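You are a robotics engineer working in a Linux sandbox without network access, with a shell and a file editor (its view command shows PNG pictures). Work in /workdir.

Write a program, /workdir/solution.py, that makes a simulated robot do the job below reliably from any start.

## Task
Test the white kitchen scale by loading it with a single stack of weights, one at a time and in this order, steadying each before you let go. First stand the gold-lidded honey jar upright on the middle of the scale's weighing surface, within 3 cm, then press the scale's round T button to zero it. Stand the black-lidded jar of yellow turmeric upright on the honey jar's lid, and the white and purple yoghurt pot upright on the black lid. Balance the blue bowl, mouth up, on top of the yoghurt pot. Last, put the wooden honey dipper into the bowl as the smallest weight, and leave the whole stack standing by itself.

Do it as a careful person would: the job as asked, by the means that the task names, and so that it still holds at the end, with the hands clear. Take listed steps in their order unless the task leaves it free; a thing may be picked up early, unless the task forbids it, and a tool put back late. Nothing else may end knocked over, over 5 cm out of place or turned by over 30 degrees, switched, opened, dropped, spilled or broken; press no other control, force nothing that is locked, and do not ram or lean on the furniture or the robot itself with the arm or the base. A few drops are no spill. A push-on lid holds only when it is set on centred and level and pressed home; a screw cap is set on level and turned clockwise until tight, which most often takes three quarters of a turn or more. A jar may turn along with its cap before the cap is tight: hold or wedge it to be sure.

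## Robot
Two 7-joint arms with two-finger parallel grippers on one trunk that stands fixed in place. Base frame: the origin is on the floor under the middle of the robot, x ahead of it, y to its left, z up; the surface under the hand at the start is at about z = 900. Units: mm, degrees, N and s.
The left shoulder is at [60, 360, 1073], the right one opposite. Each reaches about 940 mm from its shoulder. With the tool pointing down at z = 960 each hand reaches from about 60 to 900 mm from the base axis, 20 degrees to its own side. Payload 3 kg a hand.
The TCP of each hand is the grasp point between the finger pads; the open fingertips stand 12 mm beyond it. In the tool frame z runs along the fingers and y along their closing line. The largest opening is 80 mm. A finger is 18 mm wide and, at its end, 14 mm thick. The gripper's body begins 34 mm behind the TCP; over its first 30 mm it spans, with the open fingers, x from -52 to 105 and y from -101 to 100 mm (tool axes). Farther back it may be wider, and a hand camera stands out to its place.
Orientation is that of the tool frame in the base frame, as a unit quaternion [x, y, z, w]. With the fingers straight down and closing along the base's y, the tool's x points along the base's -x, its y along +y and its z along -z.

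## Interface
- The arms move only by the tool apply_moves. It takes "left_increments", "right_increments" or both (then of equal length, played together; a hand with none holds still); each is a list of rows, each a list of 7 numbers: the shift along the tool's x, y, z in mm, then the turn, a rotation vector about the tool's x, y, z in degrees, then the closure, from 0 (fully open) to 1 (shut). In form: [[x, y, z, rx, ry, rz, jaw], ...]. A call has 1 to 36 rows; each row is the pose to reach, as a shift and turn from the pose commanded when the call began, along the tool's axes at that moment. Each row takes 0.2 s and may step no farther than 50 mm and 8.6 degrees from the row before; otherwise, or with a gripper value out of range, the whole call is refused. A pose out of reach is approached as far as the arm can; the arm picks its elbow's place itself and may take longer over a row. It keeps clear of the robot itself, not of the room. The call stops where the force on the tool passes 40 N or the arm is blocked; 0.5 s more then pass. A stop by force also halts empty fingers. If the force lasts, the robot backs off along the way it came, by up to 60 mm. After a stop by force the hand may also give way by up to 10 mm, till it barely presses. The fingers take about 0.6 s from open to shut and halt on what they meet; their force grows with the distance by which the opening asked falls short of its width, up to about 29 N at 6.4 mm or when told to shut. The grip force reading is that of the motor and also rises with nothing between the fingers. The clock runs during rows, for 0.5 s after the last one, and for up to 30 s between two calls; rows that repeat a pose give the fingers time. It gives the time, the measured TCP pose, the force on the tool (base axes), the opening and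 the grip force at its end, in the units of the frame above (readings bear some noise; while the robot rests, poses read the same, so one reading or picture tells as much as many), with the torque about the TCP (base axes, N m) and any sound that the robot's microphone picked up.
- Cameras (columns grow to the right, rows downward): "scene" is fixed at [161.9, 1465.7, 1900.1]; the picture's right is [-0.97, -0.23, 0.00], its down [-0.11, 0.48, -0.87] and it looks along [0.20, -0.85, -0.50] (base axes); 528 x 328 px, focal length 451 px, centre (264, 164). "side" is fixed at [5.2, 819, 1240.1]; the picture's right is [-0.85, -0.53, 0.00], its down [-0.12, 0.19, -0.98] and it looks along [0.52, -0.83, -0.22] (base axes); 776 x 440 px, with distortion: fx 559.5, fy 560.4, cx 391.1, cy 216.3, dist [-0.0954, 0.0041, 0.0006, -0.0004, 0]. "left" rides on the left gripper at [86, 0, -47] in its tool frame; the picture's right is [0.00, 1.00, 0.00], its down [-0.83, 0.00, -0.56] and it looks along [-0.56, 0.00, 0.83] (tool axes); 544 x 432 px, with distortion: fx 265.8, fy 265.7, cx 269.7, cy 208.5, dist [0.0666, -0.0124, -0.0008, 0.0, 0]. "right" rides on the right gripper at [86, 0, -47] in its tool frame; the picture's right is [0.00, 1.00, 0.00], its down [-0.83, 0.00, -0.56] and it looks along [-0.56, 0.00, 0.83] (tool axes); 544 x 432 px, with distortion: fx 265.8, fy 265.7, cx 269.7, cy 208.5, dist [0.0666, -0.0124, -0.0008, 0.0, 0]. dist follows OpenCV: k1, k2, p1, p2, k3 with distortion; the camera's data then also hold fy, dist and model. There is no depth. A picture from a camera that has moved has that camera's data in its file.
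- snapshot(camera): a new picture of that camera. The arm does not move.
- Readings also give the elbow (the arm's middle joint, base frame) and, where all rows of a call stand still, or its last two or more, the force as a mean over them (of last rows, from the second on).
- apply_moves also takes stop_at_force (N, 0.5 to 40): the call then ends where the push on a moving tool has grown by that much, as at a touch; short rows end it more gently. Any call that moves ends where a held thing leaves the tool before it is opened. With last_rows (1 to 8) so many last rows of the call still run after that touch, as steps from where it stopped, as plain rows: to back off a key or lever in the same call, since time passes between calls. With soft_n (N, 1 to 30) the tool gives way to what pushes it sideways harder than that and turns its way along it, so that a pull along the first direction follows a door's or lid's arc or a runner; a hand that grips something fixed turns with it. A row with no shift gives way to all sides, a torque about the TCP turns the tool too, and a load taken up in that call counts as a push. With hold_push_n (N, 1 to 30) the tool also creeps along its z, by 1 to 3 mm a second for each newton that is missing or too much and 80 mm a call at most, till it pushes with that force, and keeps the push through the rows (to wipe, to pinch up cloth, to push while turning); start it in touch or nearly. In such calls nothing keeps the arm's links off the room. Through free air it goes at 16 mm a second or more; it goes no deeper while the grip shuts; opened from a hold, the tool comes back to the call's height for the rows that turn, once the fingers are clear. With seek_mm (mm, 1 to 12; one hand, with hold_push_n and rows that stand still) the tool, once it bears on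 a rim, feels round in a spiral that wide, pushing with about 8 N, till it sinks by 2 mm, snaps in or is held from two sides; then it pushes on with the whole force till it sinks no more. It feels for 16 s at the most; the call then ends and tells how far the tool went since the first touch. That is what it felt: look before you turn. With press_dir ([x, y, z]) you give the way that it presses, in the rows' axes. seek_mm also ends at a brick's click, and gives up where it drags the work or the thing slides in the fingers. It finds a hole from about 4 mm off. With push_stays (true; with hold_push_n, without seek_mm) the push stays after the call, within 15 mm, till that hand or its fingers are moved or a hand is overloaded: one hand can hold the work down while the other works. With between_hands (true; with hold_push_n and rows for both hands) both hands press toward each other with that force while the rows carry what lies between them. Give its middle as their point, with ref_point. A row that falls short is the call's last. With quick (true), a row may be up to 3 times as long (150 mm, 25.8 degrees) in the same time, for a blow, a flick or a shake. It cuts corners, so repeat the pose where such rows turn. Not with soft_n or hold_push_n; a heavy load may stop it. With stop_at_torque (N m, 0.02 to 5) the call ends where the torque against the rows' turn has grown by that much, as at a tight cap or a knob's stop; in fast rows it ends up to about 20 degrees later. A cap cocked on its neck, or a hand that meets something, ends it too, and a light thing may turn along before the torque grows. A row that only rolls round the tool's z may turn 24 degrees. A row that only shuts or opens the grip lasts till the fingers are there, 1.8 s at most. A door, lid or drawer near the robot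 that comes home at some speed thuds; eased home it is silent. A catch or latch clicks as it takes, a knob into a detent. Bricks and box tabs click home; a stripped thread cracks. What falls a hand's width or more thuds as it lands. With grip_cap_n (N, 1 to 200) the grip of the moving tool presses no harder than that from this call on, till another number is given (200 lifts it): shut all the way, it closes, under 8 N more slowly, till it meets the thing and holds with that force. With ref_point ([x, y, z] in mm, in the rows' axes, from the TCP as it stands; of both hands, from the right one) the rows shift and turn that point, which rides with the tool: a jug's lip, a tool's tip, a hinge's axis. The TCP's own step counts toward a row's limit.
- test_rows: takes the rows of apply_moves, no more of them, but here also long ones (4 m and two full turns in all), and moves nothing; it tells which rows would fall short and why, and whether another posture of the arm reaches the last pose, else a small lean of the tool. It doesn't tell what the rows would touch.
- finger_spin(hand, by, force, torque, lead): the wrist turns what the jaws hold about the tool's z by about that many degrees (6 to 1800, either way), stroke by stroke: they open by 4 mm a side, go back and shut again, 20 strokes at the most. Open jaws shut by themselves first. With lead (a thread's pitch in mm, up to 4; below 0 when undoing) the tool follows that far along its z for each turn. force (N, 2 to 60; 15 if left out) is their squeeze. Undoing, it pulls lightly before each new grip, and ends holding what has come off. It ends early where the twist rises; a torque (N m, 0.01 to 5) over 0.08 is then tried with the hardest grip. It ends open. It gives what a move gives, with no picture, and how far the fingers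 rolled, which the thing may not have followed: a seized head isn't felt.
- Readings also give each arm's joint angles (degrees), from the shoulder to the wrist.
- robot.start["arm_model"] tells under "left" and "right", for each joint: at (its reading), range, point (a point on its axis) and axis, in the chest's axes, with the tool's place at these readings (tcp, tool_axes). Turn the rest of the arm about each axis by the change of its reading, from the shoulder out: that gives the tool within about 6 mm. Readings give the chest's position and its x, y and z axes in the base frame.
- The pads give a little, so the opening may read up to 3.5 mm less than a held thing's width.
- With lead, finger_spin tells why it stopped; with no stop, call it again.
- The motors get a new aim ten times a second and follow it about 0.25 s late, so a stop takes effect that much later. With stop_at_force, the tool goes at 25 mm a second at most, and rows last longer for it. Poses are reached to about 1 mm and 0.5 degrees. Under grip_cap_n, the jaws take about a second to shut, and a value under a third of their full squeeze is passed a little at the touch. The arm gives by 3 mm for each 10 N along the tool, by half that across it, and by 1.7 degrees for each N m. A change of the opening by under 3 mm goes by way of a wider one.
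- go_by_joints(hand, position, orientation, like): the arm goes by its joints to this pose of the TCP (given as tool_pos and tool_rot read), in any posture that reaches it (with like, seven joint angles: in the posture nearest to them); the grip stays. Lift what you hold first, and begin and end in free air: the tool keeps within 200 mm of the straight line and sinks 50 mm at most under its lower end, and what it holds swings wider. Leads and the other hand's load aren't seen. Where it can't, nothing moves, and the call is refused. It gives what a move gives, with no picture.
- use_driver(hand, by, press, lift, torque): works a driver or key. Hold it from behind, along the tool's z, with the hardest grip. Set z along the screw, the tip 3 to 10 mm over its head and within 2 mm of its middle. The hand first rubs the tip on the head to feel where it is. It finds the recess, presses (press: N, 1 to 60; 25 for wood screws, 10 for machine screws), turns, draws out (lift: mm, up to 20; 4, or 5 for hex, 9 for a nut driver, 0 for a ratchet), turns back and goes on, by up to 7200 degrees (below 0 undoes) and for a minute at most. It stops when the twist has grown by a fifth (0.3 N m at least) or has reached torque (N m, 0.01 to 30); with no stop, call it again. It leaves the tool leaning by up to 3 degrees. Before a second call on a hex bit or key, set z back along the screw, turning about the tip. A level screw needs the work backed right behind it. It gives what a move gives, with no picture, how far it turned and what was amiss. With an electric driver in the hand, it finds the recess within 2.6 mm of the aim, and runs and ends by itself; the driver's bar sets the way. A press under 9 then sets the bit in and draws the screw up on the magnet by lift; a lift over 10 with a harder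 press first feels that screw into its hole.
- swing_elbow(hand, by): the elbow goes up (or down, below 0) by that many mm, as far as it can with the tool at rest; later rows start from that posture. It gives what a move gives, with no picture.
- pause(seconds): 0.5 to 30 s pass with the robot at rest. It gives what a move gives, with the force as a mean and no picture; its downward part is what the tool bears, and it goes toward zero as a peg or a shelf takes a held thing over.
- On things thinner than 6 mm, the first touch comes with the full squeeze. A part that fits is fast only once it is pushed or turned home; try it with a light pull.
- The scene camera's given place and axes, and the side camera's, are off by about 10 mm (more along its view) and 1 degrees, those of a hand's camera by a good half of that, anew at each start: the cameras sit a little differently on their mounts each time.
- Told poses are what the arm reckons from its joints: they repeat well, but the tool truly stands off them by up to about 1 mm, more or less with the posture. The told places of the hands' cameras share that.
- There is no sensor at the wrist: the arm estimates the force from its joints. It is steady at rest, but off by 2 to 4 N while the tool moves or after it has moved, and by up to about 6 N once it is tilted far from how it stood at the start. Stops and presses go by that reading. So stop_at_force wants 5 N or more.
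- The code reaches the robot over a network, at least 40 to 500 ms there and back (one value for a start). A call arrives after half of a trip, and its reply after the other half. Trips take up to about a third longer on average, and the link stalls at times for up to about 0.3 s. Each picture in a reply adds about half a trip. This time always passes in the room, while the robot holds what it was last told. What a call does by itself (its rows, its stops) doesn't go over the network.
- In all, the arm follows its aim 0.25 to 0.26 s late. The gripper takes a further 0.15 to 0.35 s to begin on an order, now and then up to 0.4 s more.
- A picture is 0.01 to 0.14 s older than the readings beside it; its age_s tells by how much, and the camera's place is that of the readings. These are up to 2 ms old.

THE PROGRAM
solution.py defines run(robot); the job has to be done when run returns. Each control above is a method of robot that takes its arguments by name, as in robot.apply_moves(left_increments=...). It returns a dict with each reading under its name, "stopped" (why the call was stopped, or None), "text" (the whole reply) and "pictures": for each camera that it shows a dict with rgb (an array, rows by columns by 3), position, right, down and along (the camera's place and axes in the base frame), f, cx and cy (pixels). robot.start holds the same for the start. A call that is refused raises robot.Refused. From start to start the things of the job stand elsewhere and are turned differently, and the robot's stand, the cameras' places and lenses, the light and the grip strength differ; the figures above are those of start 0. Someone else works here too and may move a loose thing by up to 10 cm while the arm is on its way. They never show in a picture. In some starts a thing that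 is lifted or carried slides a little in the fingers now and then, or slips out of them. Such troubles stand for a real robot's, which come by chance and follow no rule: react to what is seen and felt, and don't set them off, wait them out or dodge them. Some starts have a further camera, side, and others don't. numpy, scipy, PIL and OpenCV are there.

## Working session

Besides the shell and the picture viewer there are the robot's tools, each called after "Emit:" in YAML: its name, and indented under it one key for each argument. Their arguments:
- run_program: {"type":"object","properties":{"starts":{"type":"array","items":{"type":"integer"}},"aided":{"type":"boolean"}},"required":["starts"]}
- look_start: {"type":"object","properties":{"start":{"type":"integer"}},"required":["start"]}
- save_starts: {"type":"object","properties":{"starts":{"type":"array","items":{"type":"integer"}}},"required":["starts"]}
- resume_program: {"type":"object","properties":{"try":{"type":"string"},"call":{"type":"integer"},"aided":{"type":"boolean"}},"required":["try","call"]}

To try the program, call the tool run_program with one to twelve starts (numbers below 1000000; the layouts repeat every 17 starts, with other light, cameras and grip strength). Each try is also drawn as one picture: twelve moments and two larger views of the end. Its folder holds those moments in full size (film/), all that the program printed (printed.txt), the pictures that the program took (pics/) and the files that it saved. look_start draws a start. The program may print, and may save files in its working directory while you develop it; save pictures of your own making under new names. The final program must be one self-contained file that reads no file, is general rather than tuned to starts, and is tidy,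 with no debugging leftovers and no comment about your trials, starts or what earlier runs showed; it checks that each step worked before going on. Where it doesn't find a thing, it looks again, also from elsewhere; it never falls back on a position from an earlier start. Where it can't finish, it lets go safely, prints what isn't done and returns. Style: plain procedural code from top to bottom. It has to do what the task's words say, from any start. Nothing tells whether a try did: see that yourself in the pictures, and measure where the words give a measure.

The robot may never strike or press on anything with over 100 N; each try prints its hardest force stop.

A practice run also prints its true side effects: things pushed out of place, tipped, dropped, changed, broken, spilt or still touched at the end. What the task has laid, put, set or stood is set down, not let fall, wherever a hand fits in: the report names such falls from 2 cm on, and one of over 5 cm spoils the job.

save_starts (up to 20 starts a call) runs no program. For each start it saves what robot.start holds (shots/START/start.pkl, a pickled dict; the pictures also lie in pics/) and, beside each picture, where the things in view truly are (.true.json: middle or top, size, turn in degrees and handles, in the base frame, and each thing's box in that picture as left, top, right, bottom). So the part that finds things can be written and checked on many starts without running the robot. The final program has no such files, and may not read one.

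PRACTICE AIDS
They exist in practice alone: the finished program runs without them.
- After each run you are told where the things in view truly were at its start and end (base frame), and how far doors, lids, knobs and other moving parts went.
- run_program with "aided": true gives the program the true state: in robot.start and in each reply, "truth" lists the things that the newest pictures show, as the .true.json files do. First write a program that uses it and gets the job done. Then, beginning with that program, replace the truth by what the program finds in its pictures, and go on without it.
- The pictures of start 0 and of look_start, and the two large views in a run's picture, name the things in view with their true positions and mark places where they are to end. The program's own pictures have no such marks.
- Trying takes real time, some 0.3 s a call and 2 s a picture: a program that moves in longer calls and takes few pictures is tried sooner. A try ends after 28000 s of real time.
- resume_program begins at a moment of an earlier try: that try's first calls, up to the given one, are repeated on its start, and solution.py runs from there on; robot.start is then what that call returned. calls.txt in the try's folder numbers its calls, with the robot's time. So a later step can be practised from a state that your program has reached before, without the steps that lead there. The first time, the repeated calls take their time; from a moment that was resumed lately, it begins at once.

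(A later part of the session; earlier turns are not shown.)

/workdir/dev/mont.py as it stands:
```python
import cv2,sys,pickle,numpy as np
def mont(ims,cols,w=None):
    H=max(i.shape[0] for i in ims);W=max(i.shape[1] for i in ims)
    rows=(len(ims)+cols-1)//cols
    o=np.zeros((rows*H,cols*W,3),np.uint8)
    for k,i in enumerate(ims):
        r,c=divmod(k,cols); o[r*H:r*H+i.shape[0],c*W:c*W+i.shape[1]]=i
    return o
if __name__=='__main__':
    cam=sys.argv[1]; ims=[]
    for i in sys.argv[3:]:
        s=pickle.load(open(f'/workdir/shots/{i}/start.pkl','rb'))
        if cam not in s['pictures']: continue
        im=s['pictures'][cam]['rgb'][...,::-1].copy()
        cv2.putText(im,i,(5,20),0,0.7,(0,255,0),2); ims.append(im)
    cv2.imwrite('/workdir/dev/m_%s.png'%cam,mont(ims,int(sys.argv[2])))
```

```bash
cd /workdir; cat dev/main.py | sed -n 1,480p
```

```text
"""Loads the kitchen scale with one stack: honey jar, (zero), turmeric jar, yoghurt pot, bowl, honey dipper.

Things are found in the hand cameras' pictures by outline and colour. Units are mm, degrees and N.
A pose is [x, y, z, yaw, pitch, roll] of the TCP in the base frame; with all angles 0 the fingers point
down and the hand camera is on the robot's side. Points in a level plane are complex numbers, x + iy.
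"""
from types import SimpleNamespace

import cv2
import numpy as np
from scipy.optimize import least_squares
from scipy.spatial.transform import Rotation

TABLE = 900.0
PAN = TABLE + 18            # height of the weighing surface
CRUISE = TABLE + 170        # the TCP travels no lower than this
REACH = 710                 # the farthest that the wrist's centre is taken from the shoulder
SIDE = {'left': 1, 'right': -1}
OTHER = {'left': 'right', 'right': 'left'}
CAMERA = np.array([86.0, 0.0, -47.0])
POINT_DOWN = Rotation.from_quat([0, 1, 0, 0])
UP = np.array([0, 0, 1.0, 0, 0, 0])

# depth: of the grip under the top; width: what the fingers then span; leeway: allowed distance from its goal
THINGS = {
    'honey jar': SimpleNamespace(height=99, radius=35, depth=10, width=59, leeway=18),
    'turmeric jar': SimpleNamespace(height=89.5, radius=32, depth=10, width=53, leeway=8),
    'yoghurt pot': SimpleNamespace(height=67.5, radius=34, depth=15, width=63, leeway=7),
    'bowl': SimpleNamespace(height=68, radius=75, depth=19, width=11, leeway=12),
    'dipper': SimpleNamespace(height=11, radius=20),
}
STACK = ['honey jar', 'turmeric jar', 'yoghurt pot', 'bowl']
BUTTON_TO_PAN = 104 + 55j   # in the scale's own axes
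BUTTON_TO_DISPLAY = 55j
TRIES = 8


# ---------------------------------------------------------------- what the things look like from above

def circle(radius, count=48):
    """An outline: points and their normals."""
    normals = np.exp(2j * np.pi * np.arange(count) / count)
    return radius * normals, normals


def lines(*ends):
    """An outline of straight pieces."""
    points = [np.linspace(a, b, 2 + int(abs(b - a) / 5)) for a, b in ends]
    normals = [np.full(len(p), 1j * (b - a) / abs(b - a)) for p, (a, b) in zip(points, ends)]
    return np.concatenate(points), np.concatenate(normals)


def mirrored(*ends):
    """An outline of straight pieces and their mirror images across the x axis."""
    return lines(*ends, *np.conj(ends))


def band(inner, outer):
    return np.concatenate([circle(r, 13)[0] * np.exp(1j * r) for r in np.linspace(inner, outer, 3)])


def patch(x0, x1, y0, y1):
    return (np.linspace(x0, x1, 6)[:, None] + 1j * np.linspace(y0, y1, 4)).ravel()


# A look is an outline, the step in which its turn is sought (0 if round), and colour tests.
# A test is: a map, an area, an area whose mean is taken off, the value that fails, the value that passes.
# The first test must not depend on the turn. A lying thing is placed by a point on its axis, 7 mm from its top.
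DIPPER_OUTLINE = mirrored((-86 + 5j, -26 + 5j), (-15 + 8j, -6 + 12j), (-6 + 12j, 6 + 12j), (6 + 12j, 15 + 7j))
DIPPER_HEAD = ('yellow', band(3, 9), band(24, 30), 0.06, 0.14)
DIPPER_HANDLE = patch(-80, -35, -2, 2)
LID_SIDE, JAR_NECK, POT_FOOT = patch(-4, 5, -21, 21), patch(-30, -16, -18, 18), patch(-66, -52, -14, 14)
LOOKS = {
    'button': (circle(9), 0, [
        ('light', band(12, 16), band(4, 7), 0.1, 0.25),
        ('yellow', band(4, 7), None, 0.28, 0.18),
        ('red', band(12, 16), None, 0.22, 0.14)]),
    'scale': (lines((-4 - 30j, 176 - 30j), (-4 + 140j, 176 + 140j), (-24 - 10j, -24 + 120j), (196 - 10j, 196 + 120j),
                    (-12 + 25j, -12 + 85j), (12 + 25j, 12 + 85j), (-10 + 25j, 10 + 25j), (-10 + 85j, 10 + 85j)), 2, [
        ('light', band(12, 16), band(4, 7), 0.0, 0.1),
        ('light', patch(18, 30, 30, 80), patch(-7, 7, 38, 72), 0.0, 0.08)]),
    'honey jar': (circle(29.5), 0, [
        ('yellow', band(8, 24), None, 0.2, 0.32),
        ('yellow', band(8, 24), band(38, 46), 0.05, 0.15)]),
    'turmeric jar': (circle(27), 0, [
        ('light', band(31, 42), band(8, 23), 0.03, 0.3),
        ('yellow', band(8, 23), None, 0.28, 0.2),
        ('red', band(8, 23), None, 0.37, 0.25)]),
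    'yoghurt pot': (circle(32.5), 0, [
        ('purple', band(29, 33), band(38, 44), 0.03, 0.1),
        ('purple', band(29, 33), None, -0.04, 0.04)]),
    'bowl': (circle(74, 96), 0, [
        ('red', band(20, 60), None, 0.22, 0.15),
        ('yellow', band(20, 60), None, 0.3, 0.2)]),
    'dipper': (DIPPER_OUTLINE, 6, [
        DIPPER_HEAD,
        ('yellow', band(3, 9), DIPPER_HANDLE, 0.03, 0.1),
        ('light', DIPPER_HANDLE, patch(-80, -35, 8, 12), -0.02, 0.08),
        ('light', DIPPER_HANDLE, patch(-80, -35, -12, -8), -0.02, 0.08)]),
    'dipper in bowl': (DIPPER_OUTLINE, 6, [DIPPER_HEAD]),
    'lying honey jar': (mirrored((-85 + 35.5j, -34 + 35.5j), (-28 + 34j, -18 + 28j), (-4 + 29j, 6 + 29j),
                                 (9 + 3j, 8.5 + 24j), (-6 + 3j, -6 + 22j)), 5, [
        ('yellow', band(1, 5), band(34, 42), 0.08, 0.18),
        ('yellow', LID_SIDE, JAR_NECK, 0.08, 0.2),
        ('yellow', LID_SIDE, patch(-70, -40, -20, 20), 0.1, 0.2),
        ('yellow', LID_SIDE, None, 0.22, 0.3)]),
    'lying turmeric jar': (mirrored((-74 + 32j, -32 + 32j), (-28 + 31j, -19 + 25j), (-3 + 27j, 7 + 27j),
                                    (10 + 3j, 9 + 23j)), 5, [
        ('light', band(32, 40), band(1, 5), 0.1, 0.3),
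        ('yellow', patch(-78, -56, -20, 20), LID_SIDE, 0.07, 0.15),
        ('light', patch(14, 20, -20, 20), LID_SIDE, 0.1, 0.3)]),
    'lying yoghurt pot': (mirrored((-56 + 26j, 4 + 33j), (7.5 + 3j, 7 + 28j), (-5 + 3j, -5 + 24j),
                                   (-64 + 3j, -62 + 18j)), 5, [
        ('purple', band(2, 14), band(72, 80), 0.02, 0.05),
        ('purple', POT_FOOT, patch(12, 20, -14, 14), 0.06, 0.13),
        ('purple', POT_FOOT, patch(-1, 5, -20, 20), 0.01, 0.045)]),
}


# ---------------------------------------------------------------- finding a look in a picture

def flat(point):
    return complex(point[0], point[1])


def point_at(xy, z):
    return np.array([xy.real, xy.imag, z])


def towards(degrees):
    return np.exp(1j * np.radians(degrees))


def to_pixels(pic, points):
    x, y, depth = np.moveaxis((points - pic['position']) @ pic['axes'], -1, 0)
    x, y = x / np.maximum(depth, 1e-3), y / np.maximum(depth, 1e-3)
    r2 = np.minimum(x * x + y * y, 4.0)
    k1, k2, p1, p2, k3 = pic.get('dist', np.zeros(5))
    gain = 1 + r2 * (k1 + r2 * (k2 + r2 * k3))
    u = x * gain + 2 * p1 * x * y + p2 * (r2 + 2 * x * x)
    v = y * gain + 2 * p2 * x * y + p1 * (r2 + 2 * y * y)
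    return np.stack([pic['f'] * u + pic['cx'], pic.get('fy', pic['f']) * v + pic['cy']], -1)


def remounted(pic, mount):
    """The picture with its camera shifted and turned, in its own axes, by the six numbers of mount."""
    return dict(pic, position=pic['position'] + pic['axes'] @ mount[:3],
                axes=pic['axes'] @ Rotation.from_rotvec(np.radians(mount[3:])).as_matrix())


def top_view(pic, centre, half, step):
    """Maps of colour and edge direction on the level plane through centre."""
    span = np.arange(-half, half + step, step)
    points = np.stack(np.broadcast_arrays(centre[0] + span[None, :], centre[1] + span[:, None], centre[2]), -1)
    pixels = to_pixels(pic, points).astype(np.float32)
    blur = max(0.6, 0.5 * step * pic['f'] / np.linalg.norm(centre - pic['position']))
    rgb = cv2.GaussianBlur(pic['rgb'].astype(np.float32), (0, 0), blur)
    rgb = cv2.remap(rgb, pixels, None, cv2.INTER_LINEAR, borderMode=cv2.BORDER_REPLICATE)
    (r, g, b), full = cv2.split(rgb), rgb.max(2) + 12
    view = {'corner': flat(points[0, 0]), 'step': step, 'light': np.log(rgb.mean(2) + 12),
            'yellow': (np.minimum(r, g) - b) / full, 'purple': (b - g) / full, 'red': (r - g) / full}
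    edge, strength = 0, 0.015 ** 2
    for name, weight in (('light', 1), ('yellow', 2), ('red', 2)):
        smooth = weight / 8 * cv2.GaussianBlur(view[name], (0, 0), 0.8)
        slope = cv2.Sobel(smooth, -1, 1, 0) + 1j * cv2.Sobel(smooth, -1, 0, 1)
        edge, strength = edge + slope ** 2, strength + abs(slope) ** 2
    edge = edge / strength * cv2.remap(pic['clear'], pixels, None, cv2.INTER_NEAREST)
    view['edge cos'], view['edge sin'] = edge.real.astype(np.float32), edge.imag.astype(np.float32)
    return view


def sample(view, name, places):
    """One of the view's maps at a two-dimensional array of places."""
    at = ((places - view['corner']) / view['step']).astype(np.complex64)
    values = np.empty(at.shape, np.float32)
    for first in range(0, len(at), 20000):
        part = at[first:first + 20000]
        values[first:first + 20000] = cv2.remap(view[name], part.real.copy(), part.imag.copy(), cv2.INTER_LINEAR)
    return values


def colour_fit(view, tests, at, turn):
    """Those of the places `at` that may pass the tests, and how well they do."""
    fit = np.ones(len(at))
    for name, area, less, fails, passes in tests:
        value = sample(view, name, at[:, None] + turn * area).mean(1)
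        if less is not None:
            value -= sample(view, name, at[:, None] + turn * less).mean(1)
        fit = fit * np.clip((value - fails) / (passes - fails), 0, 1)
        at, fit = at[fit > 0.4], fit[fit > 0.4]
    return at, fit


def outline_fit(view, outline, at, turn):
    places, wanted = at[:, None] + turn * outline[0], (turn * outline[1]) ** 2
    return (sample(view, 'edge cos', places) * wanted.real + sample(view, 'edge sin', places) * wanted.imag).mean(1)


def grid(centre, radius, step):
    span = step * np.arange(-int(radius / step), int(radius / step) + 1)
    offsets = (span[:, None] + 1j * span).ravel()
    return centre + offsets[abs(offsets) <= radius]


def match(pic, look, centre, radius, skip=()):
    """The best fit of a look within radius of centre, at its height: score (up to 1), point and heading."""
    outline, turn_step, tests = LOOKS[look]
    size = abs(outline[0]).max() + 25
    view = top_view(pic, centre, radius + size, 2)
    places = grid(flat(centre), radius, 2)
    for place in skip:
        places = places[abs(places - place) > 25]
    places, _ = colour_fit(view, tests[:1], places, 1)
    score, best, best_turn = 0.0, flat(centre), 1
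    for turn in towards(np.arange(0, 360, turn_step or 360)):
        at, colour = colour_fit(view, tests[::-1], places, turn)
        scores = colour * outline_fit(view, outline, at, turn)
        if scores.max(initial=0) > score:
            score, best, best_turn = scores.max(), at[scores.argmax()], turn

    view = top_view(pic, point_at(best, centre[2]), size, 1)
    at, turns = grid(best, 5, 0.5), best_turn * towards(np.arange(-turn_step, turn_step + 1))
    fine = np.array([outline_fit(view, outline, at, turn) for turn in turns])
    weights = np.maximum(fine - 0.85 * fine.max(), 0) + 1e-12
    return SimpleNamespace(look=look, score=score, point=point_at(np.average(at, weights=weights.sum(0)), centre[2]),
                           heading=np.angle(turns @ weights.sum(1), deg=True))


# ---------------------------------------------------------------- moving

def shoulder(hand):
    return 60 + 360j * SIDE[hand]


def bearing(hand, point):
    return np.angle(flat(point) - shoulder(hand), deg=True)


def wound(angle, near):
    return near + (angle - near + 180) % 360 - 180


def mid_yaw(hand, point):
    """The yaw at which the wrist is in the middle of its range."""
    return bearing(hand, point) - 45 * SIDE[hand]


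def make_pose(hand, point, yaw, pitch=0, roll=0):
    return np.array([*point, wound(yaw, mid_yaw(hand, point)), pitch, roll])


def turn_of(pose):
    return Rotation.from_euler('ZYX', pose[3:], degrees=True) * POINT_DOWN


def backed(pose, distance):
    """The pose drawn back along the fingers."""
    return np.r_[pose[:3] - turn_of(pose).apply([0, 0, distance]), pose[3:]]


def pose_now(job, hand):
    turn = Rotation.from_quat(job.now[hand + '_tool_rot']) * POINT_DOWN.inv()
    yaw, pitch, roll = turn.as_euler('ZYX', degrees=True)
    job.yaw[hand] = wound(yaw, job.yaw[hand])
    return np.array([*job.now[hand + '_tool_pos'], job.yaw[hand], pitch, roll])


def stretch(hand, pose):
    """How far the wrist's centre is from the shoulder at this pose."""
    fingers = turn_of(pose).apply([0, 0, 1])
    arm = pose[:3] - 207 * fingers - point_at(shoulder(hand), 1073)
    along = arm @ fingers
    return np.hypot(np.linalg.norm(arm - along * fingers) - 88, along)


def within_range(hand, poses):
    return all(stretch(hand, pose) < REACH + 1 and abs(pose[3] - mid_yaw(hand, pose)) < 170 for pose in poses)


def path_between(hand, start, goal):
    """Poses along the straight line, drawn in toward the shoulder where the arm would be stretched."""
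    path = np.linspace(start, goal, 13)
    for pose in path[1:]:
        for _ in range(12):
            excess = stretch(hand, pose) - REACH
            if excess > 0.5:
                pose[:3] -= point_at(excess * towards(bearing(hand, pose)), 0)
    return path


def rows_for(job, hand, poses):
    now = pose_now(job, hand)
    back, spin, rows = turn_of(now).inv(), np.zeros(3), []
    for pose in poses:
        short = np.degrees((back * turn_of(pose)).as_rotvec())
        long = short * (1 - 360 / max(np.linalg.norm(short), 1e-9))
        spin = min(short, long, key=lambda way: np.linalg.norm(way - spin))
        rows.append([*back.apply(pose[:3] - now[:3]), *spin, job.jaw[hand]])
    return {hand + '_increments': np.array(rows, float).tolist()}


def glide(job, hand, goal, speed=35, slack=5, **options):
    """Moves to goal, easing in and out, at speed mm a row. Tells whether it came within slack."""
    for _ in range(8):
        path = path_between(hand, pose_now(job, hand), goal)
        steps = np.diff(path, axis=0)
        steps = np.maximum(np.linalg.norm(steps[:, :3], axis=1), 5 * np.linalg.norm(steps[:, 3:], axis=1))
        run_up = np.r_[0, np.cumsum(steps + 1e-6)]
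        length = min(run_up[-1], 26 * speed, 700)
        time = np.linspace(0, 1, 3 + int(1.25 * length / speed))
        pace = np.cumsum(np.minimum(0.2, np.minimum(time[1:], 1 - time[:-1])))
        poses = np.array([np.interp(length * pace / pace[-1], run_up, part) for part in path.T]).T
        job.now = job.robot.apply_moves(**rows_for(job, hand, poses), **options)
        if job.now['stopped'] or length == run_up[-1]:
            break
    miss = goal - pose_now(job, hand)
    return not job.now['stopped'] and max(np.linalg.norm(miss[:3]), 2 * np.linalg.norm(miss[3:])) < slack


def grip(job, hand, closure):
    job.jaw[hand] = closure
    job.now = job.robot.apply_moves(**{hand + '_increments': [[0, 0, 0, 0, 0, 0, closure]]})
    return job.now[hand + '_gripper_width']


def holding(job, hand):
    return job.jaw[hand] == 1 and job.now[hand + '_gripper_width'] > 3


def gaps(job, hand, pose, besides=()):
    """How far the hand and arm at this pose stay from each known thing, both taken as simple solids."""
    balls = np.array([(0, 47, 3, 11), (0, -47, 3, 11), (0, 60, -22, 14), (0, -60, -22, 14), (-25, 0, -62, 30),
                      *[(0, y, -62, 30) for y in (-75, -38, 0, 38, 75)], (78, 0, -62, 36), (0, 0, -130, 55),
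                      (0, 0, -215, 70)], float)
    centres = pose[:3] + turn_of(pose).apply(balls[:, :3])
    forearm = np.linspace(centres[-1], point_at(shoulder(hand), centres[-1, 2]), 9)[1:5]
    centres, radii = np.vstack([centres, forearm]), np.r_[balls[:, 3], np.full(4, 70)]
    return np.array([1e3] + [
        (np.hypot(np.maximum(np.linalg.norm(centres[:, :2] - top[:2], axis=1) - THINGS[name].radius, 0),
                  np.maximum(centres[:, 2] - top[2], 0)) - radii).min()
        for name, top in job.tops.items() if name not in besides])


def route(job, hand, start, goal, floor=CRUISE):
    """The poses to pass, up, across and down: no lower than floor, and over the stack if it is in the way."""
    for height in (floor, max([floor] + [top[2] + 50 for top in job.tops.values()])):
        rise, sink = (path_between(hand, pose, pose + UP * max(0, height - pose[2]))[-1] for pose in (start, goal))
        if min(gaps(job, hand, pose).min() for pose in path_between(hand, rise, sink)) > 25:
            break
    return [rise] * int(start[2] < height - 2) + [sink] * int(goal[2] < height - 2) + [goal]


def travel(job, hand, goal, floor=CRUISE, speed=35):
    """Goes to goal by a clear route. Tells whether it arrived."""
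    job.hand = hand
    *vias, goal = route(job, hand, pose_now(job, hand), goal, floor)
    return all(glide(job, hand, via, speed, slack=25) for via in vias) and glide(job, hand, goal, speed)


def twisted(job, hand):
    """Whether the first and third joints have wound up against each other, which costs reach."""
    joints = job.now[hand + '_joint angles']
    return abs(joints[0] - joints[2]) > 130


def park(job, hand):
    """Takes the open hand up and aside. An arm that is twisted or doesn't get there goes by its joints."""
    job.jaw[hand] = 0
    rest = make_pose(hand, (350, 400 * SIDE[hand], 1290), 0, 20)
    if np.linalg.norm(pose_now(job, hand) - rest) > 30:
        travel(job, hand, rest)
    astray = np.linalg.norm(pose_now(job, hand) - rest) > 30
    if astray or twisted(job, hand):
        try:
            job.now = job.robot.go_by_joints(hand=hand, position=rest[:3].tolist(), like=[0, -30, 0, 115, 0, 115, 0],
                                             orientation=turn_of(rest).as_quat().tolist())
            job.yaw[hand] = 0
        except job.robot.Refused:
            if astray:
                raise RuntimeError(f'the {hand} arm could not be parked') from None


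def in_reach(job, hand, poses):
    path = [pose_now(job, hand)]
    for pose in route(job, hand, path[0], poses[0]) + list(poses[1:]):
        far = np.linalg.norm(pose[3:] - path[-1][3:]) > 40
        path += list(path_between(hand, path[-1], pose)[2::2]) if far else [pose]
    try:
        return 'every row is in reach' in job.robot.test_rows(**rows_for(job, hand, path[1:]))['text']
    except job.robot.Refused:
        return False


def choose(job, plans, point, besides=()):
    """The hand and poses of the best plan that is clear and in reach, or None.

    plans(hand) lists (cost, poses). The hand on the point's side is asked first; the other one is parked.
    """
    leftward = point[1] - (job.pan.imag if job.pan else 0) + 30 * SIDE[job.hand]
    for hand in sorted(SIDE, key=lambda name: -leftward * SIDE[name]):
        rated = []
        for cost, poses in plans(hand):
            if within_range(hand, poses):
                room = np.min([gaps(job, hand, pose, besides) for pose in poses], axis=0)
                failed = sum(np.linalg.norm(pose - poses[0]) < 25 for pose in job.failed)
                if room.min() > 0:
                    rated.append((cost + 300 * failed + (np.maximum(35 - room, 0) ** 2).sum(), poses))
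        if rated:
            park(job, OTHER[hand])
            if twisted(job, hand):
                park(job, hand)
        for _, poses in sorted(rated, key=lambda plan: plan[0])[:25]:
            if in_reach(job, hand, poses):
                return hand, poses
    return None


# ---------------------------------------------------------------- looking

def snap(job, hand):
    """A picture of the hand's camera, with the mount corrected and the fingers masked."""
    pic = dict(job.robot.snapshot(camera=hand)['pictures'][hand], hand=hand)
    pic['axes'] = np.array([pic['right'], pic['down'], pic['along']], float).T
    pic = remounted(pic, job.mount[hand])
    pic['clear'] = np.ones(pic['rgb'].shape[:2], np.uint8)
    pose, half = pose_now(job, hand), job.now[hand + '_gripper_width'] / 2
    for side in (-1, 1):
        finger = [(x, side * (half + y), z) for z, ys in ((13, (-2, 16)), (-10, (-2, 20)), (-40, (8, 42)))
                  for x in (-11, 11) for y in ys]
        corners = to_pixels(pic, pose[:3] + turn_of(pose).apply(finger))
        cv2.fillConvexPoly(pic['clear'], cv2.convexHull(corners.astype(np.int32)), 0)
    return pic


def camera_pose(hand, eye, yaw, pitch):
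    """The pose that brings the hand's camera to the point eye."""
    return make_pose(hand, eye - turn_of([0, 0, 0, yaw, pitch, 0]).apply(CAMERA), yaw, pitch)


def look_at(job, point, distance, swing=0):
    """A picture of the point from about that distance, or None.

    It is taken from straight above where the arm can; with a swing, at a slant from that side, against glare.
    """
    def plans(hand):
        for rank, (pitch, slant) in enumerate(((20, 0), (8, 0), (10, 12), (0, 24), (-12, 36), (-20, 48))):
            for further in (0, 50, 110, 180):
                yaw = bearing(hand, point) / 2 + swing * SIDE[hand]
                back = (distance + further) * towards(slant)
                pose = camera_pose(hand, point + point_at(-back.imag * towards(yaw), back.real), yaw, pitch)
                if pose[2] > CRUISE - 20:
                    yield 60 * rank + further + 300 * (swing != 0 and slant == 0), [pose]

    plan = choose(job, plans, point)
    if plan is None:
        return None
    hand, (pose,) = plan
    job.jaw[hand] = 0
    travel(job, hand, pose)
    return snap(job, hand)


def support(job, xy):
    """The height of the surface at xy: the scale's top or the table."""
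    local = (xy - job.pan) / job.scale_turn if job.pan else np.inf
    return PAN if -128 < local.real < 92 and abs(local.imag) < 85 else TABLE


def lying(look):
    return look.startswith('lying ')


def level(look):
    """How high a look's outline lies over the surface under the thing."""
    if look == 'button':
        return PAN + 2 - TABLE
    return THINGS[look.removeprefix('lying ')].radius if lying(look) else THINGS[look].height


def best_match(pic, looks, xy, radius, ground, skip):
```

```bash
cd /workdir; cat dev/main.py | sed -n 480,960p
```

```text
def best_match(pic, looks, xy, radius, ground, skip):
    """The best fit of any of the looks; a lying one has to fit a little better."""
    matches = [match(pic, look, point_at(xy, ground + level(look)), radius, skip) for look in looks]
    return max(matches, key=lambda found: found.score - 0.06 * lying(found.look))


def measure(job, looks, xy, radius, ground=None):
    """Looks closely near xy, till a thing is seen well where it was expected. Gives the match, or None."""
    swings = [0, 40]
    distance = 280 if looks == ['bowl'] and not ground else 190
    for _ in range(5):
        under = ground or (TABLE if looks == ['button'] else support(job, xy))
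        pic = look_at(job, point_at(xy, under + level(looks[0])), distance, swings[0])
        found = pic and best_match(pic, looks, xy, radius, under, job.ruled_out)
        if found and found.score > 0.5 and abs(flat(found.point) - xy) > 15:
            xy = flat(found.point)
        elif found and found.score > 0.62:
            return found
        elif swings.pop(0):
            break
    return None


def search(job, looks, hint=None):
    """Yields closely measured matches: round the hint first, then from all over the table."""
    stands = [(x + 1j * y, 420) for x in (430, 680) for y in (-280, 280)]
    stands += [(x + 1j * y, 280) for x in (400, 600, 800) for y in (0, -250, 250)]
    if hint is not None:
        found = measure(job, looks, hint, 130)
        if found:
            yield found
        stands = [(hint, 330)] + sorted(stands, key=lambda stand: abs(stand[0] - hint) - 2 * stand[1])
    for xy, distance in stands:
        pic = look_at(job, point_at(xy, TABLE), distance)
        skip = list(job.ruled_out)
        for _ in range(2 if pic else 0):
            seen = best_match(pic, looks, xy, 0.9 * distance, TABLE, skip)
            if seen.score < 0.45:
                break
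            skip.append(flat(seen.point))
            found = measure(job, looks, skip[-1], 70)
            if found:
                yield found


def locate(job, name):
    """Finds a thing that is not on the stack, standing or lying."""
    looks = [look for look in (name, 'lying ' + name) if look in LOOKS]
    found = next(search(job, looks, flat(job.tops[name]) if name in job.tops else None), None)
    if found is None:
        raise RuntimeError(f'the {name} was not found')
    job.tops[name] = found.point
    return found


def survey(job):
    """Notes roughly where the things are. Gives the likeliest place of the scale's button."""
    best = {}
    for hand, side in SIDE.items():
        for x, pitch in ((430, 25), (560, 12)):
            travel(job, hand, make_pose(hand, (x, 300 * side, 1295), 0, pitch))
            pic = snap(job, hand)
            for look in ('button', *THINGS):
                seen = match(pic, look, np.array([x + 80, 220 * side, TABLE + level(look)]), 380)
                if seen.score > (best[look].score if look in best else 0.55):
                    best[look] = seen
        park(job, hand)
    job.tops = {name: best[name].point for name in THINGS if name in best}
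    return flat(best['button'].point) if 'button' in best else None


def calibrate(job, hand, button):
    """Finds how the hand's camera really sits on its mount, from views of the button from all round."""
    side = SIDE[hand]
    park(job, OTHER[hand])
    pics, pixels = [], []
    for x, y, z, yaw, pitch in ((15, 185, 375, 0, 25), (5, -10, 260, -70, 20), (-15, 90, 235, -10, 0),
                                (-105, 20, 200, -10, 0), (-85, 5, 245, 60, 20), (95, 80, 380, 40, 30),
                                (0, 0, 230, 0, 25), (-60, 110, 300, -45, 15), (40, 30, 280, 75, 15)):
        travel(job, hand, camera_pose(hand, button + (x, y * side, z), yaw * side, pitch))
        pic = snap(job, hand)
        seen = match(pic, 'button', button, 35)
        if seen.score > 0.6:
            pics.append(pic)
            pixels.append(to_pixels(pic, seen.point))
        if len(pics) == 6:
            break
    if len(pics) < 4:
        return None

    def misses(guess):
        seen = [to_pixels(remounted(pic, guess[:6]), guess[6:]) - pixel for pic, pixel in zip(pics, pixels)]
        return np.r_[2 * np.ravel(seen), guess[:6] / (5, 5, 9, 0.5, 0.5, 0.5), guess[8] - button[2]]

    fit = least_squares(misses, np.r_[np.zeros(6), button], loss='soft_l1')
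    if np.median(abs(fit.fun[:2 * len(pics)])) > 2:
        return None
    job.mount[hand] = job.mount[hand] + fit.x[:6]
    return np.r_[fit.x[6:8], button[2]]


def see_scale(job, xy):
    """Measures the scale whose button is near xy. Gives the picture, or None if it isn't there."""
    for swing in (0, 40, -40):
        button = point_at(xy, PAN + 2)
        pic = look_at(job, button, 260, swing)
        button = pic and match(pic, 'button', button, 120)
        scale = button and match(pic, 'scale', point_at(flat(button.point), PAN), 4)
        if scale and button.score > 0.5 and scale.score > 0.5:
            job.button, job.scale_turn = flat(button.point), towards(scale.heading)
            job.pan = job.button + job.scale_turn * BUTTON_TO_PAN
            return pic
    return None


def find_scale(job, hint):
    """Finds the scale, and calibrates both hand cameras on its button."""
    for found in search(job, ['button'], hint):
        if see_scale(job, flat(found.point)):
            button = point_at(job.button, PAN + 2)
            for hand in SIDE:
                button = button if button is None else calibrate(job, hand, button)
            if button is not None and see_scale(job, flat(button)):
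                return
    raise RuntimeError('the scale was not found')


def shows_zero(job, pic):
    """Whether the writing on the display is as short as '0 g'."""
    middle = job.button + job.scale_turn * BUTTON_TO_DISPLAY
    across = np.arange(-26, 27)
    view = top_view(pic, point_at(middle, PAN), 40, 1)
    light = sample(view, 'light', middle + job.scale_turn * (np.arange(-8, 9)[:, None] + 1j * across))
    ink = np.percentile(light, 80) - light.min(0)
    return np.ptp(across[ink >= 0.45 * ink.max()]) < 37


# ---------------------------------------------------------------- handling

def still_there(job, hand, found):
    """Whether the hovering hand sees the thing where it was. A lying one can't be judged from there."""
    if lying(found.look):
        return True
    seen = match(snap(job, hand), found.look, found.point, 14)
    return seen.score > 0.45 and np.linalg.norm(seen.point - found.point) < 6


def take(job, name, found, hand, hover, grasp, closure, width):
    """Hovers over the thing and grips it. Tells whether it is held."""
    job.jaw[hand] = closure
    if travel(job, hand, hover) and still_there(job, hand, found):
        if glide(job, hand, grasp, 12, stop_at_force=15) and abs(grip(job, hand, 1) - width) < 6:
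            return True
        let_go(job, hand, closure)
    print(f'no grip on the {name}; looking again')
    job.failed.append(hover)
    if sum(np.linalg.norm(pose[:2] - hover[:2]) < 10 for pose in job.failed) > 3:
        job.ruled_out.append(flat(found.point))
    return False


def let_go(job, hand, closure):
    grip(job, hand, closure)
    glide(job, hand, backed(pose_now(job, hand), 55), 12)


def touch_down(job, hand, pose, past=7, force=5):
    """Lowers the hand to pose and at most `past` mm on. Tells whether it touched; an early touch has to repeat."""
    last = np.inf
    for _ in range(6):
        glide(job, hand, pose - past * UP, 3, stop_at_force=force)
        z = pose_now(job, hand)[2]
        if not job.now['stopped'] or z < pose[2] + 2.5 or last - z < 1.5:
            break
        last = z
    return bool(job.now['stopped'])


def set_down(job, name, hand, pose, floor):
    """Carries the load over pose and lowers it till it stands steady. Tells whether it does."""
    if not (holding(job, hand) and travel(job, hand, pose + 20 * UP, floor, 22)):
        return False
    if name in ('bowl', 'dipper'):      # held off centre: pressing down would lever them
        touch_down(job, hand, pose, past=1.5)
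    elif touch_down(job, hand, pose) and holding(job, hand):
        glide(job, hand, pose_now(job, hand) - 1.2 * UP, 3)
    else:
        return False
    job.now = job.robot.pause(seconds=0.8)
    return holding(job, hand)


def lower_load(job, hand):
    """Takes the hand straight down till what it holds rests on something."""
    pose = pose_now(job, hand)
    glide(job, hand, np.r_[pose[:2], TABLE, pose[3:]], 5, stop_at_force=8)


def give_up_load(job, name, hand, grasp, floor, closure):
    """After a carry that failed: puts the thing back if it is still held, else notes where it slipped."""
    if holding(job, hand):
        print(f'the {name} could not be set down; putting it back')
        if not set_down(job, name, hand, grasp, floor) and holding(job, hand):
            lower_load(job, hand)
    else:
        print(f'the {name} slipped out of the fingers')
    job.tops[name] = point_at(flat(pose_now(job, hand)), TABLE + THINGS[name].height)
    let_go(job, hand, closure)


def stack_on(job, name, found, base):
    """Moves a standing thing on to the point base."""
    thing, top = THINGS[name], found.point
    new_top = base + (0, 0, thing.height)

    def jar_plans(hand):
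        for yaw in range(-105, 106, 15):
            grasp = make_pose(hand, top - (0, 0, thing.depth), yaw)
            yield abs(yaw), [backed(grasp, thing.depth + 40), grasp, make_pose(hand, new_top - (0, 0, thing.depth), 0)]

    def bowl_plans(hand):       # the fingers pinch the wall, leaning as it does
        side = SIDE[hand]
        for yaw in side * np.arange(-65, 86, 15):
            wall = point_at(70 * towards(yaw + 90 * side), -thing.depth)
            grasp, goal = (make_pose(hand, rim + wall, yaw, 0, -21 * side) for rim in (top, new_top))
            yield abs(yaw - 25 * side), [backed(grasp, 70), grasp, goal]

    plan = choose(job, bowl_plans if name == 'bowl' else jar_plans, top, besides=[name])
    if plan is None:
        print(f'the {name} is out of reach')
        job.ruled_out.append(flat(top))
        return
    hand, (hover, grasp, goal) = plan
    closure = 0.55 if name == 'bowl' else 0
    if not take(job, name, found, hand, hover, grasp, closure, thing.width):
        return
    del job.tops[name]
    if top[2] - thing.height == TABLE:
        job.spare.append((flat(top), thing.radius))
    floor = max(base[2] + 25, TABLE + 120) + thing.height - thing.depth
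    if set_down(job, name, hand, goal, floor):
        if name == 'yoghurt pot':       # its rim may rest on the pads: they loosen and sink clear before they part
            grip(job, hand, 1 - (job.now[hand + '_gripper_width'] + 4) / 80)
            glide(job, hand, goal, 3, stop_at_force=8)
        let_go(job, hand, closure)
        job.tops[name] = new_top
    else:
        give_up_load(job, name, hand, grasp, floor, closure)


def stand_up(job, name, found):
    """Takes a lying jar or pot by its top end and tips it upright, its foot just over the surface.

    Where the arm can't do that, the thing is only swung round, so that the next try comes from another side.
    """
    thing, along = THINGS[name], towards(found.heading)
    ground, length = found.point[2] - thing.radius, thing.height - 7
    middle = flat(found.point) - along * (length - thing.height / 2)

    def plans(hand):
        for cost, flip, pitch, tip in ((0, 0, 50, -90), (40, 0, 40, -90), (100, 180, -22, 90),
                                       (900, 0, 0, 0), (900, 180, 0, 0)):
            grasp = make_pose(hand, found.point, found.heading + flip, pitch)
            twist = abs(grasp[3] - mid_yaw(hand, grasp))
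            for swing in (0, 40, -40, 80, -80, 130, -130) if tip else (80, -80):
                poses = []
                for share in np.linspace(0, 1, 7):
                    rise = towards(abs(tip) * share)
                    xy = middle + along * towards(swing * share) * (length - thing.height / 2) * rise.real
                    z = ground + length * rise.imag + thing.radius * rise.real + 3 * (share > 0)
                    poses.append(np.r_[point_at(xy, z), grasp[3] + swing * share, pitch + tip * share, 0])
                yield cost + abs(swing) / 2 + 3 * max(0, twist - 130), [backed(grasp, 70)] + poses

    plan = choose(job, plans, found.point, besides=[name])
    if plan is None:
        print(f'the lying {name} is out of reach')
        job.ruled_out.append(flat(found.point))
        return
    hand, (hover, grasp, *arc) = plan
    if not take(job, name, found, hand, hover, grasp, 0, thing.width + 2):
        return
    if all(holding(job, hand) and glide(job, hand, pose, 12, slack=10, stop_at_force=20)
           for pose in arc + [arc[-1] + 12 * UP]):
        touch_down(job, hand, arc[-1] - 3 * UP)
    elif holding(job, hand):
        glide(job, hand, grasp, 5, stop_at_force=8)
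    job.tops[name] = point_at(middle, ground + thing.height)
    let_go(job, hand, 0)


def count_stack(job, most):
    """Looks for the uppermost of the first `most` things on the stack. Gives how many stand there."""
    for count in range(most, 0, -1):
        base = base_for(job, count - 1)
        found = measure(job, [STACK[count - 1]], flat(base), 45, base[2])
        if found:
            job.tops[found.look] = found.point
            return count
    return 0


def base_for(job, count):
    """The point on which the next thing stands when `count` things are stacked."""
    return job.tops[STACK[count - 1]] if count else point_at(job.pan, PAN)


def zero_scale(job):
    """Presses the T button with the shut fingertips, till the display shows zero."""
    def plans(hand):
        for yaw in range(-105, 106, 15):
            press = make_pose(hand, point_at(job.button, PAN + 15), yaw)
            yield abs(yaw) / 2 - gaps(job, hand, press).min(), [press + 14 * UP, press]

    for force in (8, 10, 13):
        plan = choose(job, plans, point_at(job.button, PAN))
        if plan is None:
            break
        hand, (hover, press) = plan
        grip(job, hand, 1)
        if travel(job, hand, hover):
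            touch_down(job, hand, press, force=force)
        glide(job, hand, pose_now(job, hand) + 40 * UP, 20)
        glide(job, hand, press + (CRUISE - press[2]) * UP)
        pic = see_scale(job, job.button)
        if pic and shows_zero(job, pic):
            return
        job.failed.append(hover)
    raise RuntimeError('the scale could not be zeroed')


def add_to_stack(job, count):
    """One try at the next thing of the stack. Gives how many things then stand there."""
    name = STACK[count]
    before = job.tops.get(name)
    found = locate(job, name)
    if before is not None and before[2] == found.point[2] and np.linalg.norm(before - found.point) > 40:
        job.spare.append((flat(before), THINGS[name].radius - 15))
    if found.look != name:
        print(f'the {name} lies on its side; standing it up')
        stand_up(job, name, found)
        return count
    stack_on(job, name, found, base_for(job, count))
    if name in job.tops and job.tops[name] is found.point:      # it was not gripped
        return count
    for last_look in (False, False, True):
        stands = count_stack(job, count + 1)
        if stands <= count:
            return stands
        if count == 0:
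            see_scale(job, job.button)
        base = base_for(job, count)
        off = abs(flat(job.tops[name] - base))
        print(f'the {name} stands {off:.1f} mm off centre')
        if off < THINGS[name].leeway or last_look:
            break
        stack_on(job, name, SimpleNamespace(look=name, point=job.tops[name]), base)
    if count == 0:
        if off > 28:
            raise RuntimeError('the honey jar could not be centred')
        zero_scale(job)
    return stands


def dipper_plans(job, hand, head, heading):
    """The ways in which an upright hand can take the dipper by its neck and lower it into the bowl."""
    rim, neck = job.tops['bowl'], head + point_at(-29 * towards(heading), 2.5)
    for flip in (0, 180):
        grasp, yaw = make_pose(hand, neck, heading + flip), bearing(hand, rim)
        inside = make_pose(hand, rim + point_at(7 * towards(yaw + flip), -24), yaw)
        poses = [grasp + 65 * UP, grasp, path_between(hand, inside, inside + 69 * UP)[-1], inside]
        if within_range(hand, poses):
            yield abs(grasp[3] - bearing(hand, neck)), poses


def fetch_dipper(job, found):
    """Takes a dipper that lies far out by its head, with a leaning hand, and lays it on a vacated place."""
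    def plans(hand):
        outward = wound(2 * found.heading, 2 * bearing(hand, found.point)) / 2
        for spot, free in job.spare:
            cramped = 2 * (75 - free) + 4 * max(0, 240 - abs(spot - job.pan))
            for cost, flip, pitch in ((0, 0, -15), (30, 0, -20), (100, 180, 35)):
                for askew in (0, 15, -15, 30, -30, 45, -45):
                    turn = bearing(hand, point_at(spot, 0)) - outward - askew
                    head = point_at(spot + 35 * towards(found.heading + turn), TABLE + 11)
                    if any(any(dipper_plans(job, each, head, found.heading + turn)) for each in SIDE):
                        grasp = make_pose(hand, found.point + (0, 0, 6), outward + askew + flip, pitch)
                        goal = make_pose(hand, head + (0, 0, 6), grasp[3] + turn, pitch)
                        yield cost + cramped + 8 * abs(askew), [grasp + 70 * UP, grasp, goal]

    plan = choose(job, plans, found.point, besides=['dipper'])
    if plan is None:
        raise RuntimeError('the dipper is out of reach')
    hand, (hover, grasp, goal) = plan
    if not take(job, 'dipper', found, hand, hover, grasp, 0.4, 21):
        return
    del job.tops['dipper']
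    if set_down(job, 'dipper', hand, goal + UP, CRUISE):
        job.tops['dipper'] = point_at(flat(goal), TABLE + 11)
        let_go(job, hand, 0.4)
    else:
        give_up_load(job, 'dipper', hand, grasp, CRUISE, 0.4)


def add_dipper(job):
    """One try at laying the dipper in the bowl. Tells whether it was carried off."""
    found = locate(job, 'dipper')
    plan = choose(job, lambda hand: dipper_plans(job, hand, found.point, found.heading), found.point,
                  besides=['dipper', 'bowl'])
    if plan is None:
        fetch_dipper(job, found)
        return False
    hand, (hover, grasp, over, inside) = plan
    if not take(job, 'dipper', found, hand, hover, grasp, 0.5, 9):
        return False
    del job.tops['dipper']
    if not (travel(job, hand, over, over[2], 25) and holding(job, hand)):
        give_up_load(job, 'dipper', hand, grasp, CRUISE, 0.5)
        return True
    for _ in range(2):
        if glide(job, hand, inside, 5, stop_at_force=5):
            break
    job.now = job.robot.pause(seconds=0.8)
    let_go(job, hand, 0.72)
    return True


def dipper_in_bowl(job):
    rim = job.tops['bowl']
    for swing in (0, 40):
        pic = look_at(job, rim, 170, swing)
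        if pic and match(pic, 'dipper in bowl', rim - (0, 0, 36), 60).score > 0.4:
            return True
    return False


# ---------------------------------------------------------------- the job

def load_scale(job):
    find_scale(job, survey(job))
    tries = [0] * (len(STACK) + 1)
    while tries[job.count] < TRIES:
        before = job.count
        tries[before] += 1
        if before < len(STACK):
            job.count = add_to_stack(job, before)
        elif add_dipper(job):
            job.count = count_stack(job, before)
            if job.count == before and dipper_in_bowl(job):
                return
        if job.count != before:
            job.failed, job.ruled_out = [], []
        if job.count < before:
            print('part of the stack has come down; looking for it')
            for name in STACK[job.count:before + 1]:
                locate(job, name)
    raise RuntimeError(f'{TRIES} tries did not place the {list(THINGS)[job.count]}')


def run(robot):
    job = SimpleNamespace(
        robot=robot, now=robot.start, hand='right',     # the latest readings, and the hand last used
        jaw=dict.fromkeys(SIDE, 0), yaw=dict.fromkeys(SIDE, 0),
        mount={hand: np.zeros(6) for hand in SIDE},     # corrections of the cameras' places
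        button=None, pan=None, scale_turn=None,         # the scale's button, middle and heading
        tops={},                                        # where the top of each thing was last seen
        spare=[],                                       # vacated places on the table, each with its free radius
        failed=[], ruled_out=[],                        # poses and places that came to nothing
        count=0)                                        # how many things stand on the scale
    try:
        load_scale(job)
        print('done: the scale was zeroed and the whole stack stands')
    except (RuntimeError, robot.Refused) as trouble:
        print(f'not finished: {trouble}; still to be placed: {", ".join(list(THINGS)[job.count:])}')
    for hand in SIDE:
        try:
            if holding(job, hand):
                lower_load(job, hand)
                let_go(job, hand, 0)
            park(job, hand)
        except (RuntimeError, robot.Refused) as trouble:
            print(trouble)
```

```bash
cd /workdir; ls runs/032_start306 ; cat runs/032_start306/printed.txt; cat runs/032_start306/calls.txt | sed -n 1,175p | cut -c1-150; ls runs/032_start306/pics | head -80; cat dev/pv.py
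```

```text
calls.txt
film
film.png
pics
printed.txt
solution.py
the honey jar stands 1.4 mm off centre
the turmeric jar stands 0.9 mm off centre
the yoghurt pot stands 1.6 mm off centre
the bowl stands 2.8 mm off centre
done: the scale was zeroed and the whole stack stands
1 2.0 s apply_moves
2 2.4 s snapshot
3 6.8 s apply_moves
4 7.2 s snapshot
5 12.1 s apply_moves
6 14.2 s apply_moves
7 14.7 s snapshot
8 18.7 s apply_moves
9 19.1 s snapshot
10 24.0 s apply_moves
11 24.5 s test_rows
12 28.8 s apply_moves
13 29.2 s snapshot
14 29.9 s test_rows
15 31.3 s apply_moves
16 31.7 s snapshot
17 36.2 s apply_moves
18 39.5 s apply_moves
19 39.9 s snapshot
20 43.9 s apply_moves
21 44.4 s snapshot
22 48.1 s apply_moves
23 48.5 s snapshot
24 50.9 s apply_moves
25 51.3 s snapshot
26 55.5 s apply_moves
27 55.9 s snapshot
28 59.1 s apply_moves
29 59.6 s snapshot
30 63.8 s apply_moves
31 66.4 s apply_moves
32 66.8 s snapshot
33 70.7 s apply_moves
34 71.2 s snapshot
35 75.0 s apply_moves
36 75.5 s snapshot
37 77.8 s apply_moves
38 78.3 s snapshot
39 82.2 s apply_moves
40 82.6 s snapshot
41 85.8 s apply_moves
42 86.2 s snapshot
43 87.0 s test_rows
44 90.5 s apply_moves
45 90.9 s snapshot
46 91.7 s test_rows
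47 94.7 s apply_moves
48 95.2 s snapshot
49 96.0 s test_rows
50 98.0 s apply_moves
51 99.5 s apply_moves
52 100.0 s snapshot
53 103.2 s apply_moves
54 105.2 s apply_moves
55 107.7 s apply_moves
56 112.1 s apply_moves
57 114.2 s apply_moves
58 117.5 s apply_moves
59 118.9 s apply_moves
60 120.6 s pause
61 122.8 s apply_moves
62 125.1 s apply_moves
63 125.6 s test_rows
64 127.0 s apply_moves
65 129.3 s apply_moves
66 129.7 s snapshot
67 130.4 s test_rows
68 132.5 s apply_moves
69 133.0 s snapshot
70 133.8 s test_rows
71 135.5 s apply_moves
72 137.9 s apply_moves
73 140.0 s apply_moves
74 142.7 s apply_moves
75 144.5 s apply_moves
76 146.4 s apply_moves
77 146.8 s test_rows
78 149.2 s apply_moves
79 149.6 s snapshot
80 154.1 s apply_moves
81 154.5 s test_rows
82 158.9 s apply_moves
83 159.3 s snapshot
84 160.2 s test_rows
85 162.3 s apply_moves
86 163.9 s apply_moves
87 164.3 s snapshot
88 167.4 s apply_moves
89 169.7 s apply_moves
90 172.6 s apply_moves
91 176.4 s apply_moves
92 177.7 s apply_moves
93 181.0 s apply_moves
94 182.3 s apply_moves
95 184.0 s pause
96 186.0 s apply_moves
97 188.4 s apply_moves
98 188.8 s test_rows
99 191.2 s apply_moves
100 191.6 s snapshot
101 192.2 s test_rows
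102 196.2 s apply_moves
103 196.6 s snapshot
104 197.5 s test_rows
105 199.4 s apply_moves
106 201.2 s apply_moves
107 201.6 s snapshot
108 205.0 s apply_moves
109 206.8 s apply_moves
110 210.8 s apply_moves
111 215.9 s apply_moves
112 217.2 s apply_moves
113 220.1 s apply_moves
114 221.6 s apply_moves
115 223.0 s apply_moves
116 224.7 s pause
117 227.2 s apply_moves
118 229.0 s apply_moves
119 230.5 s apply_moves
120 232.8 s apply_moves
121 233.2 s test_rows
122 235.4 s apply_moves
123 235.8 s snapshot
124 240.5 s apply_moves
125 240.9 s test_rows
126 244.3 s apply_moves
127 244.7 s snapshot
128 245.4 s test_rows
129 248.3 s apply_moves
130 249.9 s apply_moves
131 250.3 s snapshot
132 254.2 s apply_moves
133 256.0 s apply_moves
134 260.7 s apply_moves
135 264.7 s apply_moves
136 266.0 s apply_moves
137 269.2 s apply_moves
138 270.9 s pause
139 273.3 s apply_moves
140 275.8 s apply_moves
141 276.2 s test_rows
142 279.3 s apply_moves
143 279.7 s snapshot
144 280.4 s test_rows
145 284.0 s apply_moves
146 286.7 s apply_moves
147 287.1 s snapshot
148 287.8 s test_rows
149 290.6 s apply_moves
150 292.5 s apply_moves
151 292.9 s snapshot
152 296.7 s apply_moves
153 298.3 s apply_moves
154 303.5 s apply_moves
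155 307.9 s apply_moves
156 312.6 s apply_moves
157 314.3 s pause
158 315.8 s apply_moves
159 318.2 s apply_moves
160 318.6 s test_rows
161 320.0 s apply_moves
162 321.9 s apply_moves
163 322.4 s snapshot
164 323.0 s test_rows
165 325.3 s apply_moves
166 325.7 s snapshot
167 331.1 s apply_moves
000_left.json
000_left.png
000_right.json
000_right.png
000_scene.json
000_scene.png
000_side.json
000_side.png
002_left.json
002_left.png
005_left.json
005_left.png
009_right.json
009_right.png
012_right.json
012_right.png
017_right.json
017_right.png
021_right.json
021_right.png
025_left.json
025_left.png
028_left.json
028_left.png
030_left.json
030_left.png
033_left.json
033_left.png
035_left.json
035_left.png
038_left.json
038_left.png
042_right.json
042_right.png
045_right.json
045_right.png
047_right.json
047_right.png
050_right.json
050_right.png
052_right.json
052_right.png
055_right.json
055_right.png
058_right.json
058_right.png
062_right.json
062_right.png
067_right.json
067_right.png
085_right.json
085_right.png
089_right.json
089_right.png
101_right.json
101_right.png
106_left.json
106_left.png
110_left.json
110_left.png
126_left.json
126_left.png
130_left.json
130_left.png
134_left.json
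134_left.png
153_left.json
153_left.png
157_right.json
157_right.png
162_right.json
162_right.png
176_right.json
176_right.png
180_right.json
180_right.png
185_right.json
185_right.png
198_right.json
198_right.png
import sys,cv2,glob,numpy as np
sys.path.insert(0,'/workdir/dev')
from mont import mont
run=sys.argv[1]; sc=float(sys.argv[2]); cols=int(sys.argv[3])
fs=sorted(f for f in glob.glob(run+'/pics/*.png') if not f.split('/')[-1].startswith('000'))
idx=[int(i) for i in sys.argv[4:]] or range(len(fs))
ims=[]
for i in idx:
    im=cv2.resize(cv2.imread(fs[i]),None,fx=sc,fy=sc,interpolation=cv2.INTER_AREA if sc<1 else cv2.INTER_CUBIC)
    cv2.putText(im,f"{i} {fs[i].split('/')[-1][:-4]}",(3,14),0,0.5,(0,255,0),1); ims.append(im)
cv2.imwrite('/workdir/dev/v.png',mont(ims,cols))
```

```bash
cd /workdir; python3 dev/pv.py runs/032_start306 1 3 21 22 23 24 26 30 35 36 37; sed -n 166,190p runs/032_start306/calls.txt; ls runs/032_start306/film
```

```text
166 325.7 s snapshot
167 331.1 s apply_moves
00_0s.png
01_19s.png
02_44s.png
03_64s.png
04_86s.png
05_112s.png
06_133s.png
07_167s.png
08_196s.png
09_233s.png
10_291s.png
11_331s.pngTraceback (most recent call last):
  File "/workdir/dev/pv.py", line 9, in <module>
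    im=cv2.resize(cv2.imread(fs[i]),None,fx=sc,fy=sc,interpolation=cv2.INTER_AREA if sc<1 else cv2.INTER_CUBIC)
                             ~~^^^
IndexError: list index out of range
```

View /workdir/dev/v.png

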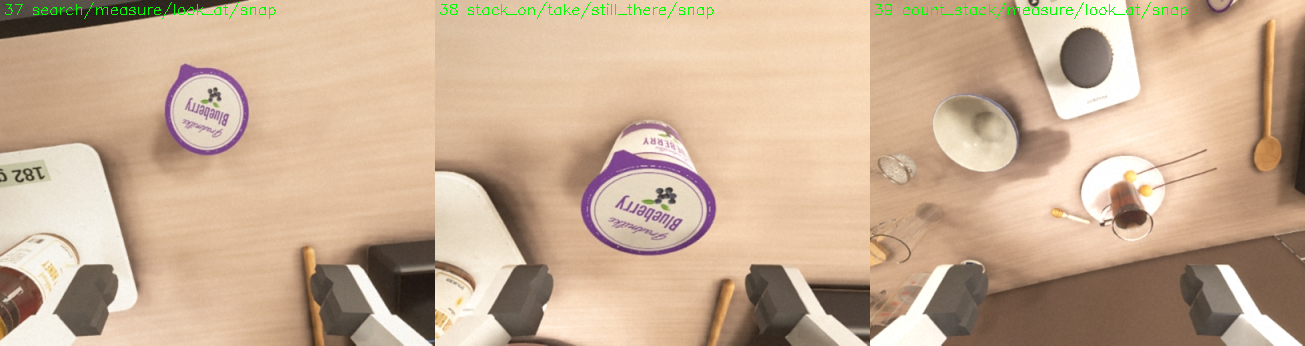

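```bash
cd /workdir; python3 dev/pv.py runs/032_start306 1 3 21 22 23 24 27 30 33 34 35
```

```text
(no output)
```

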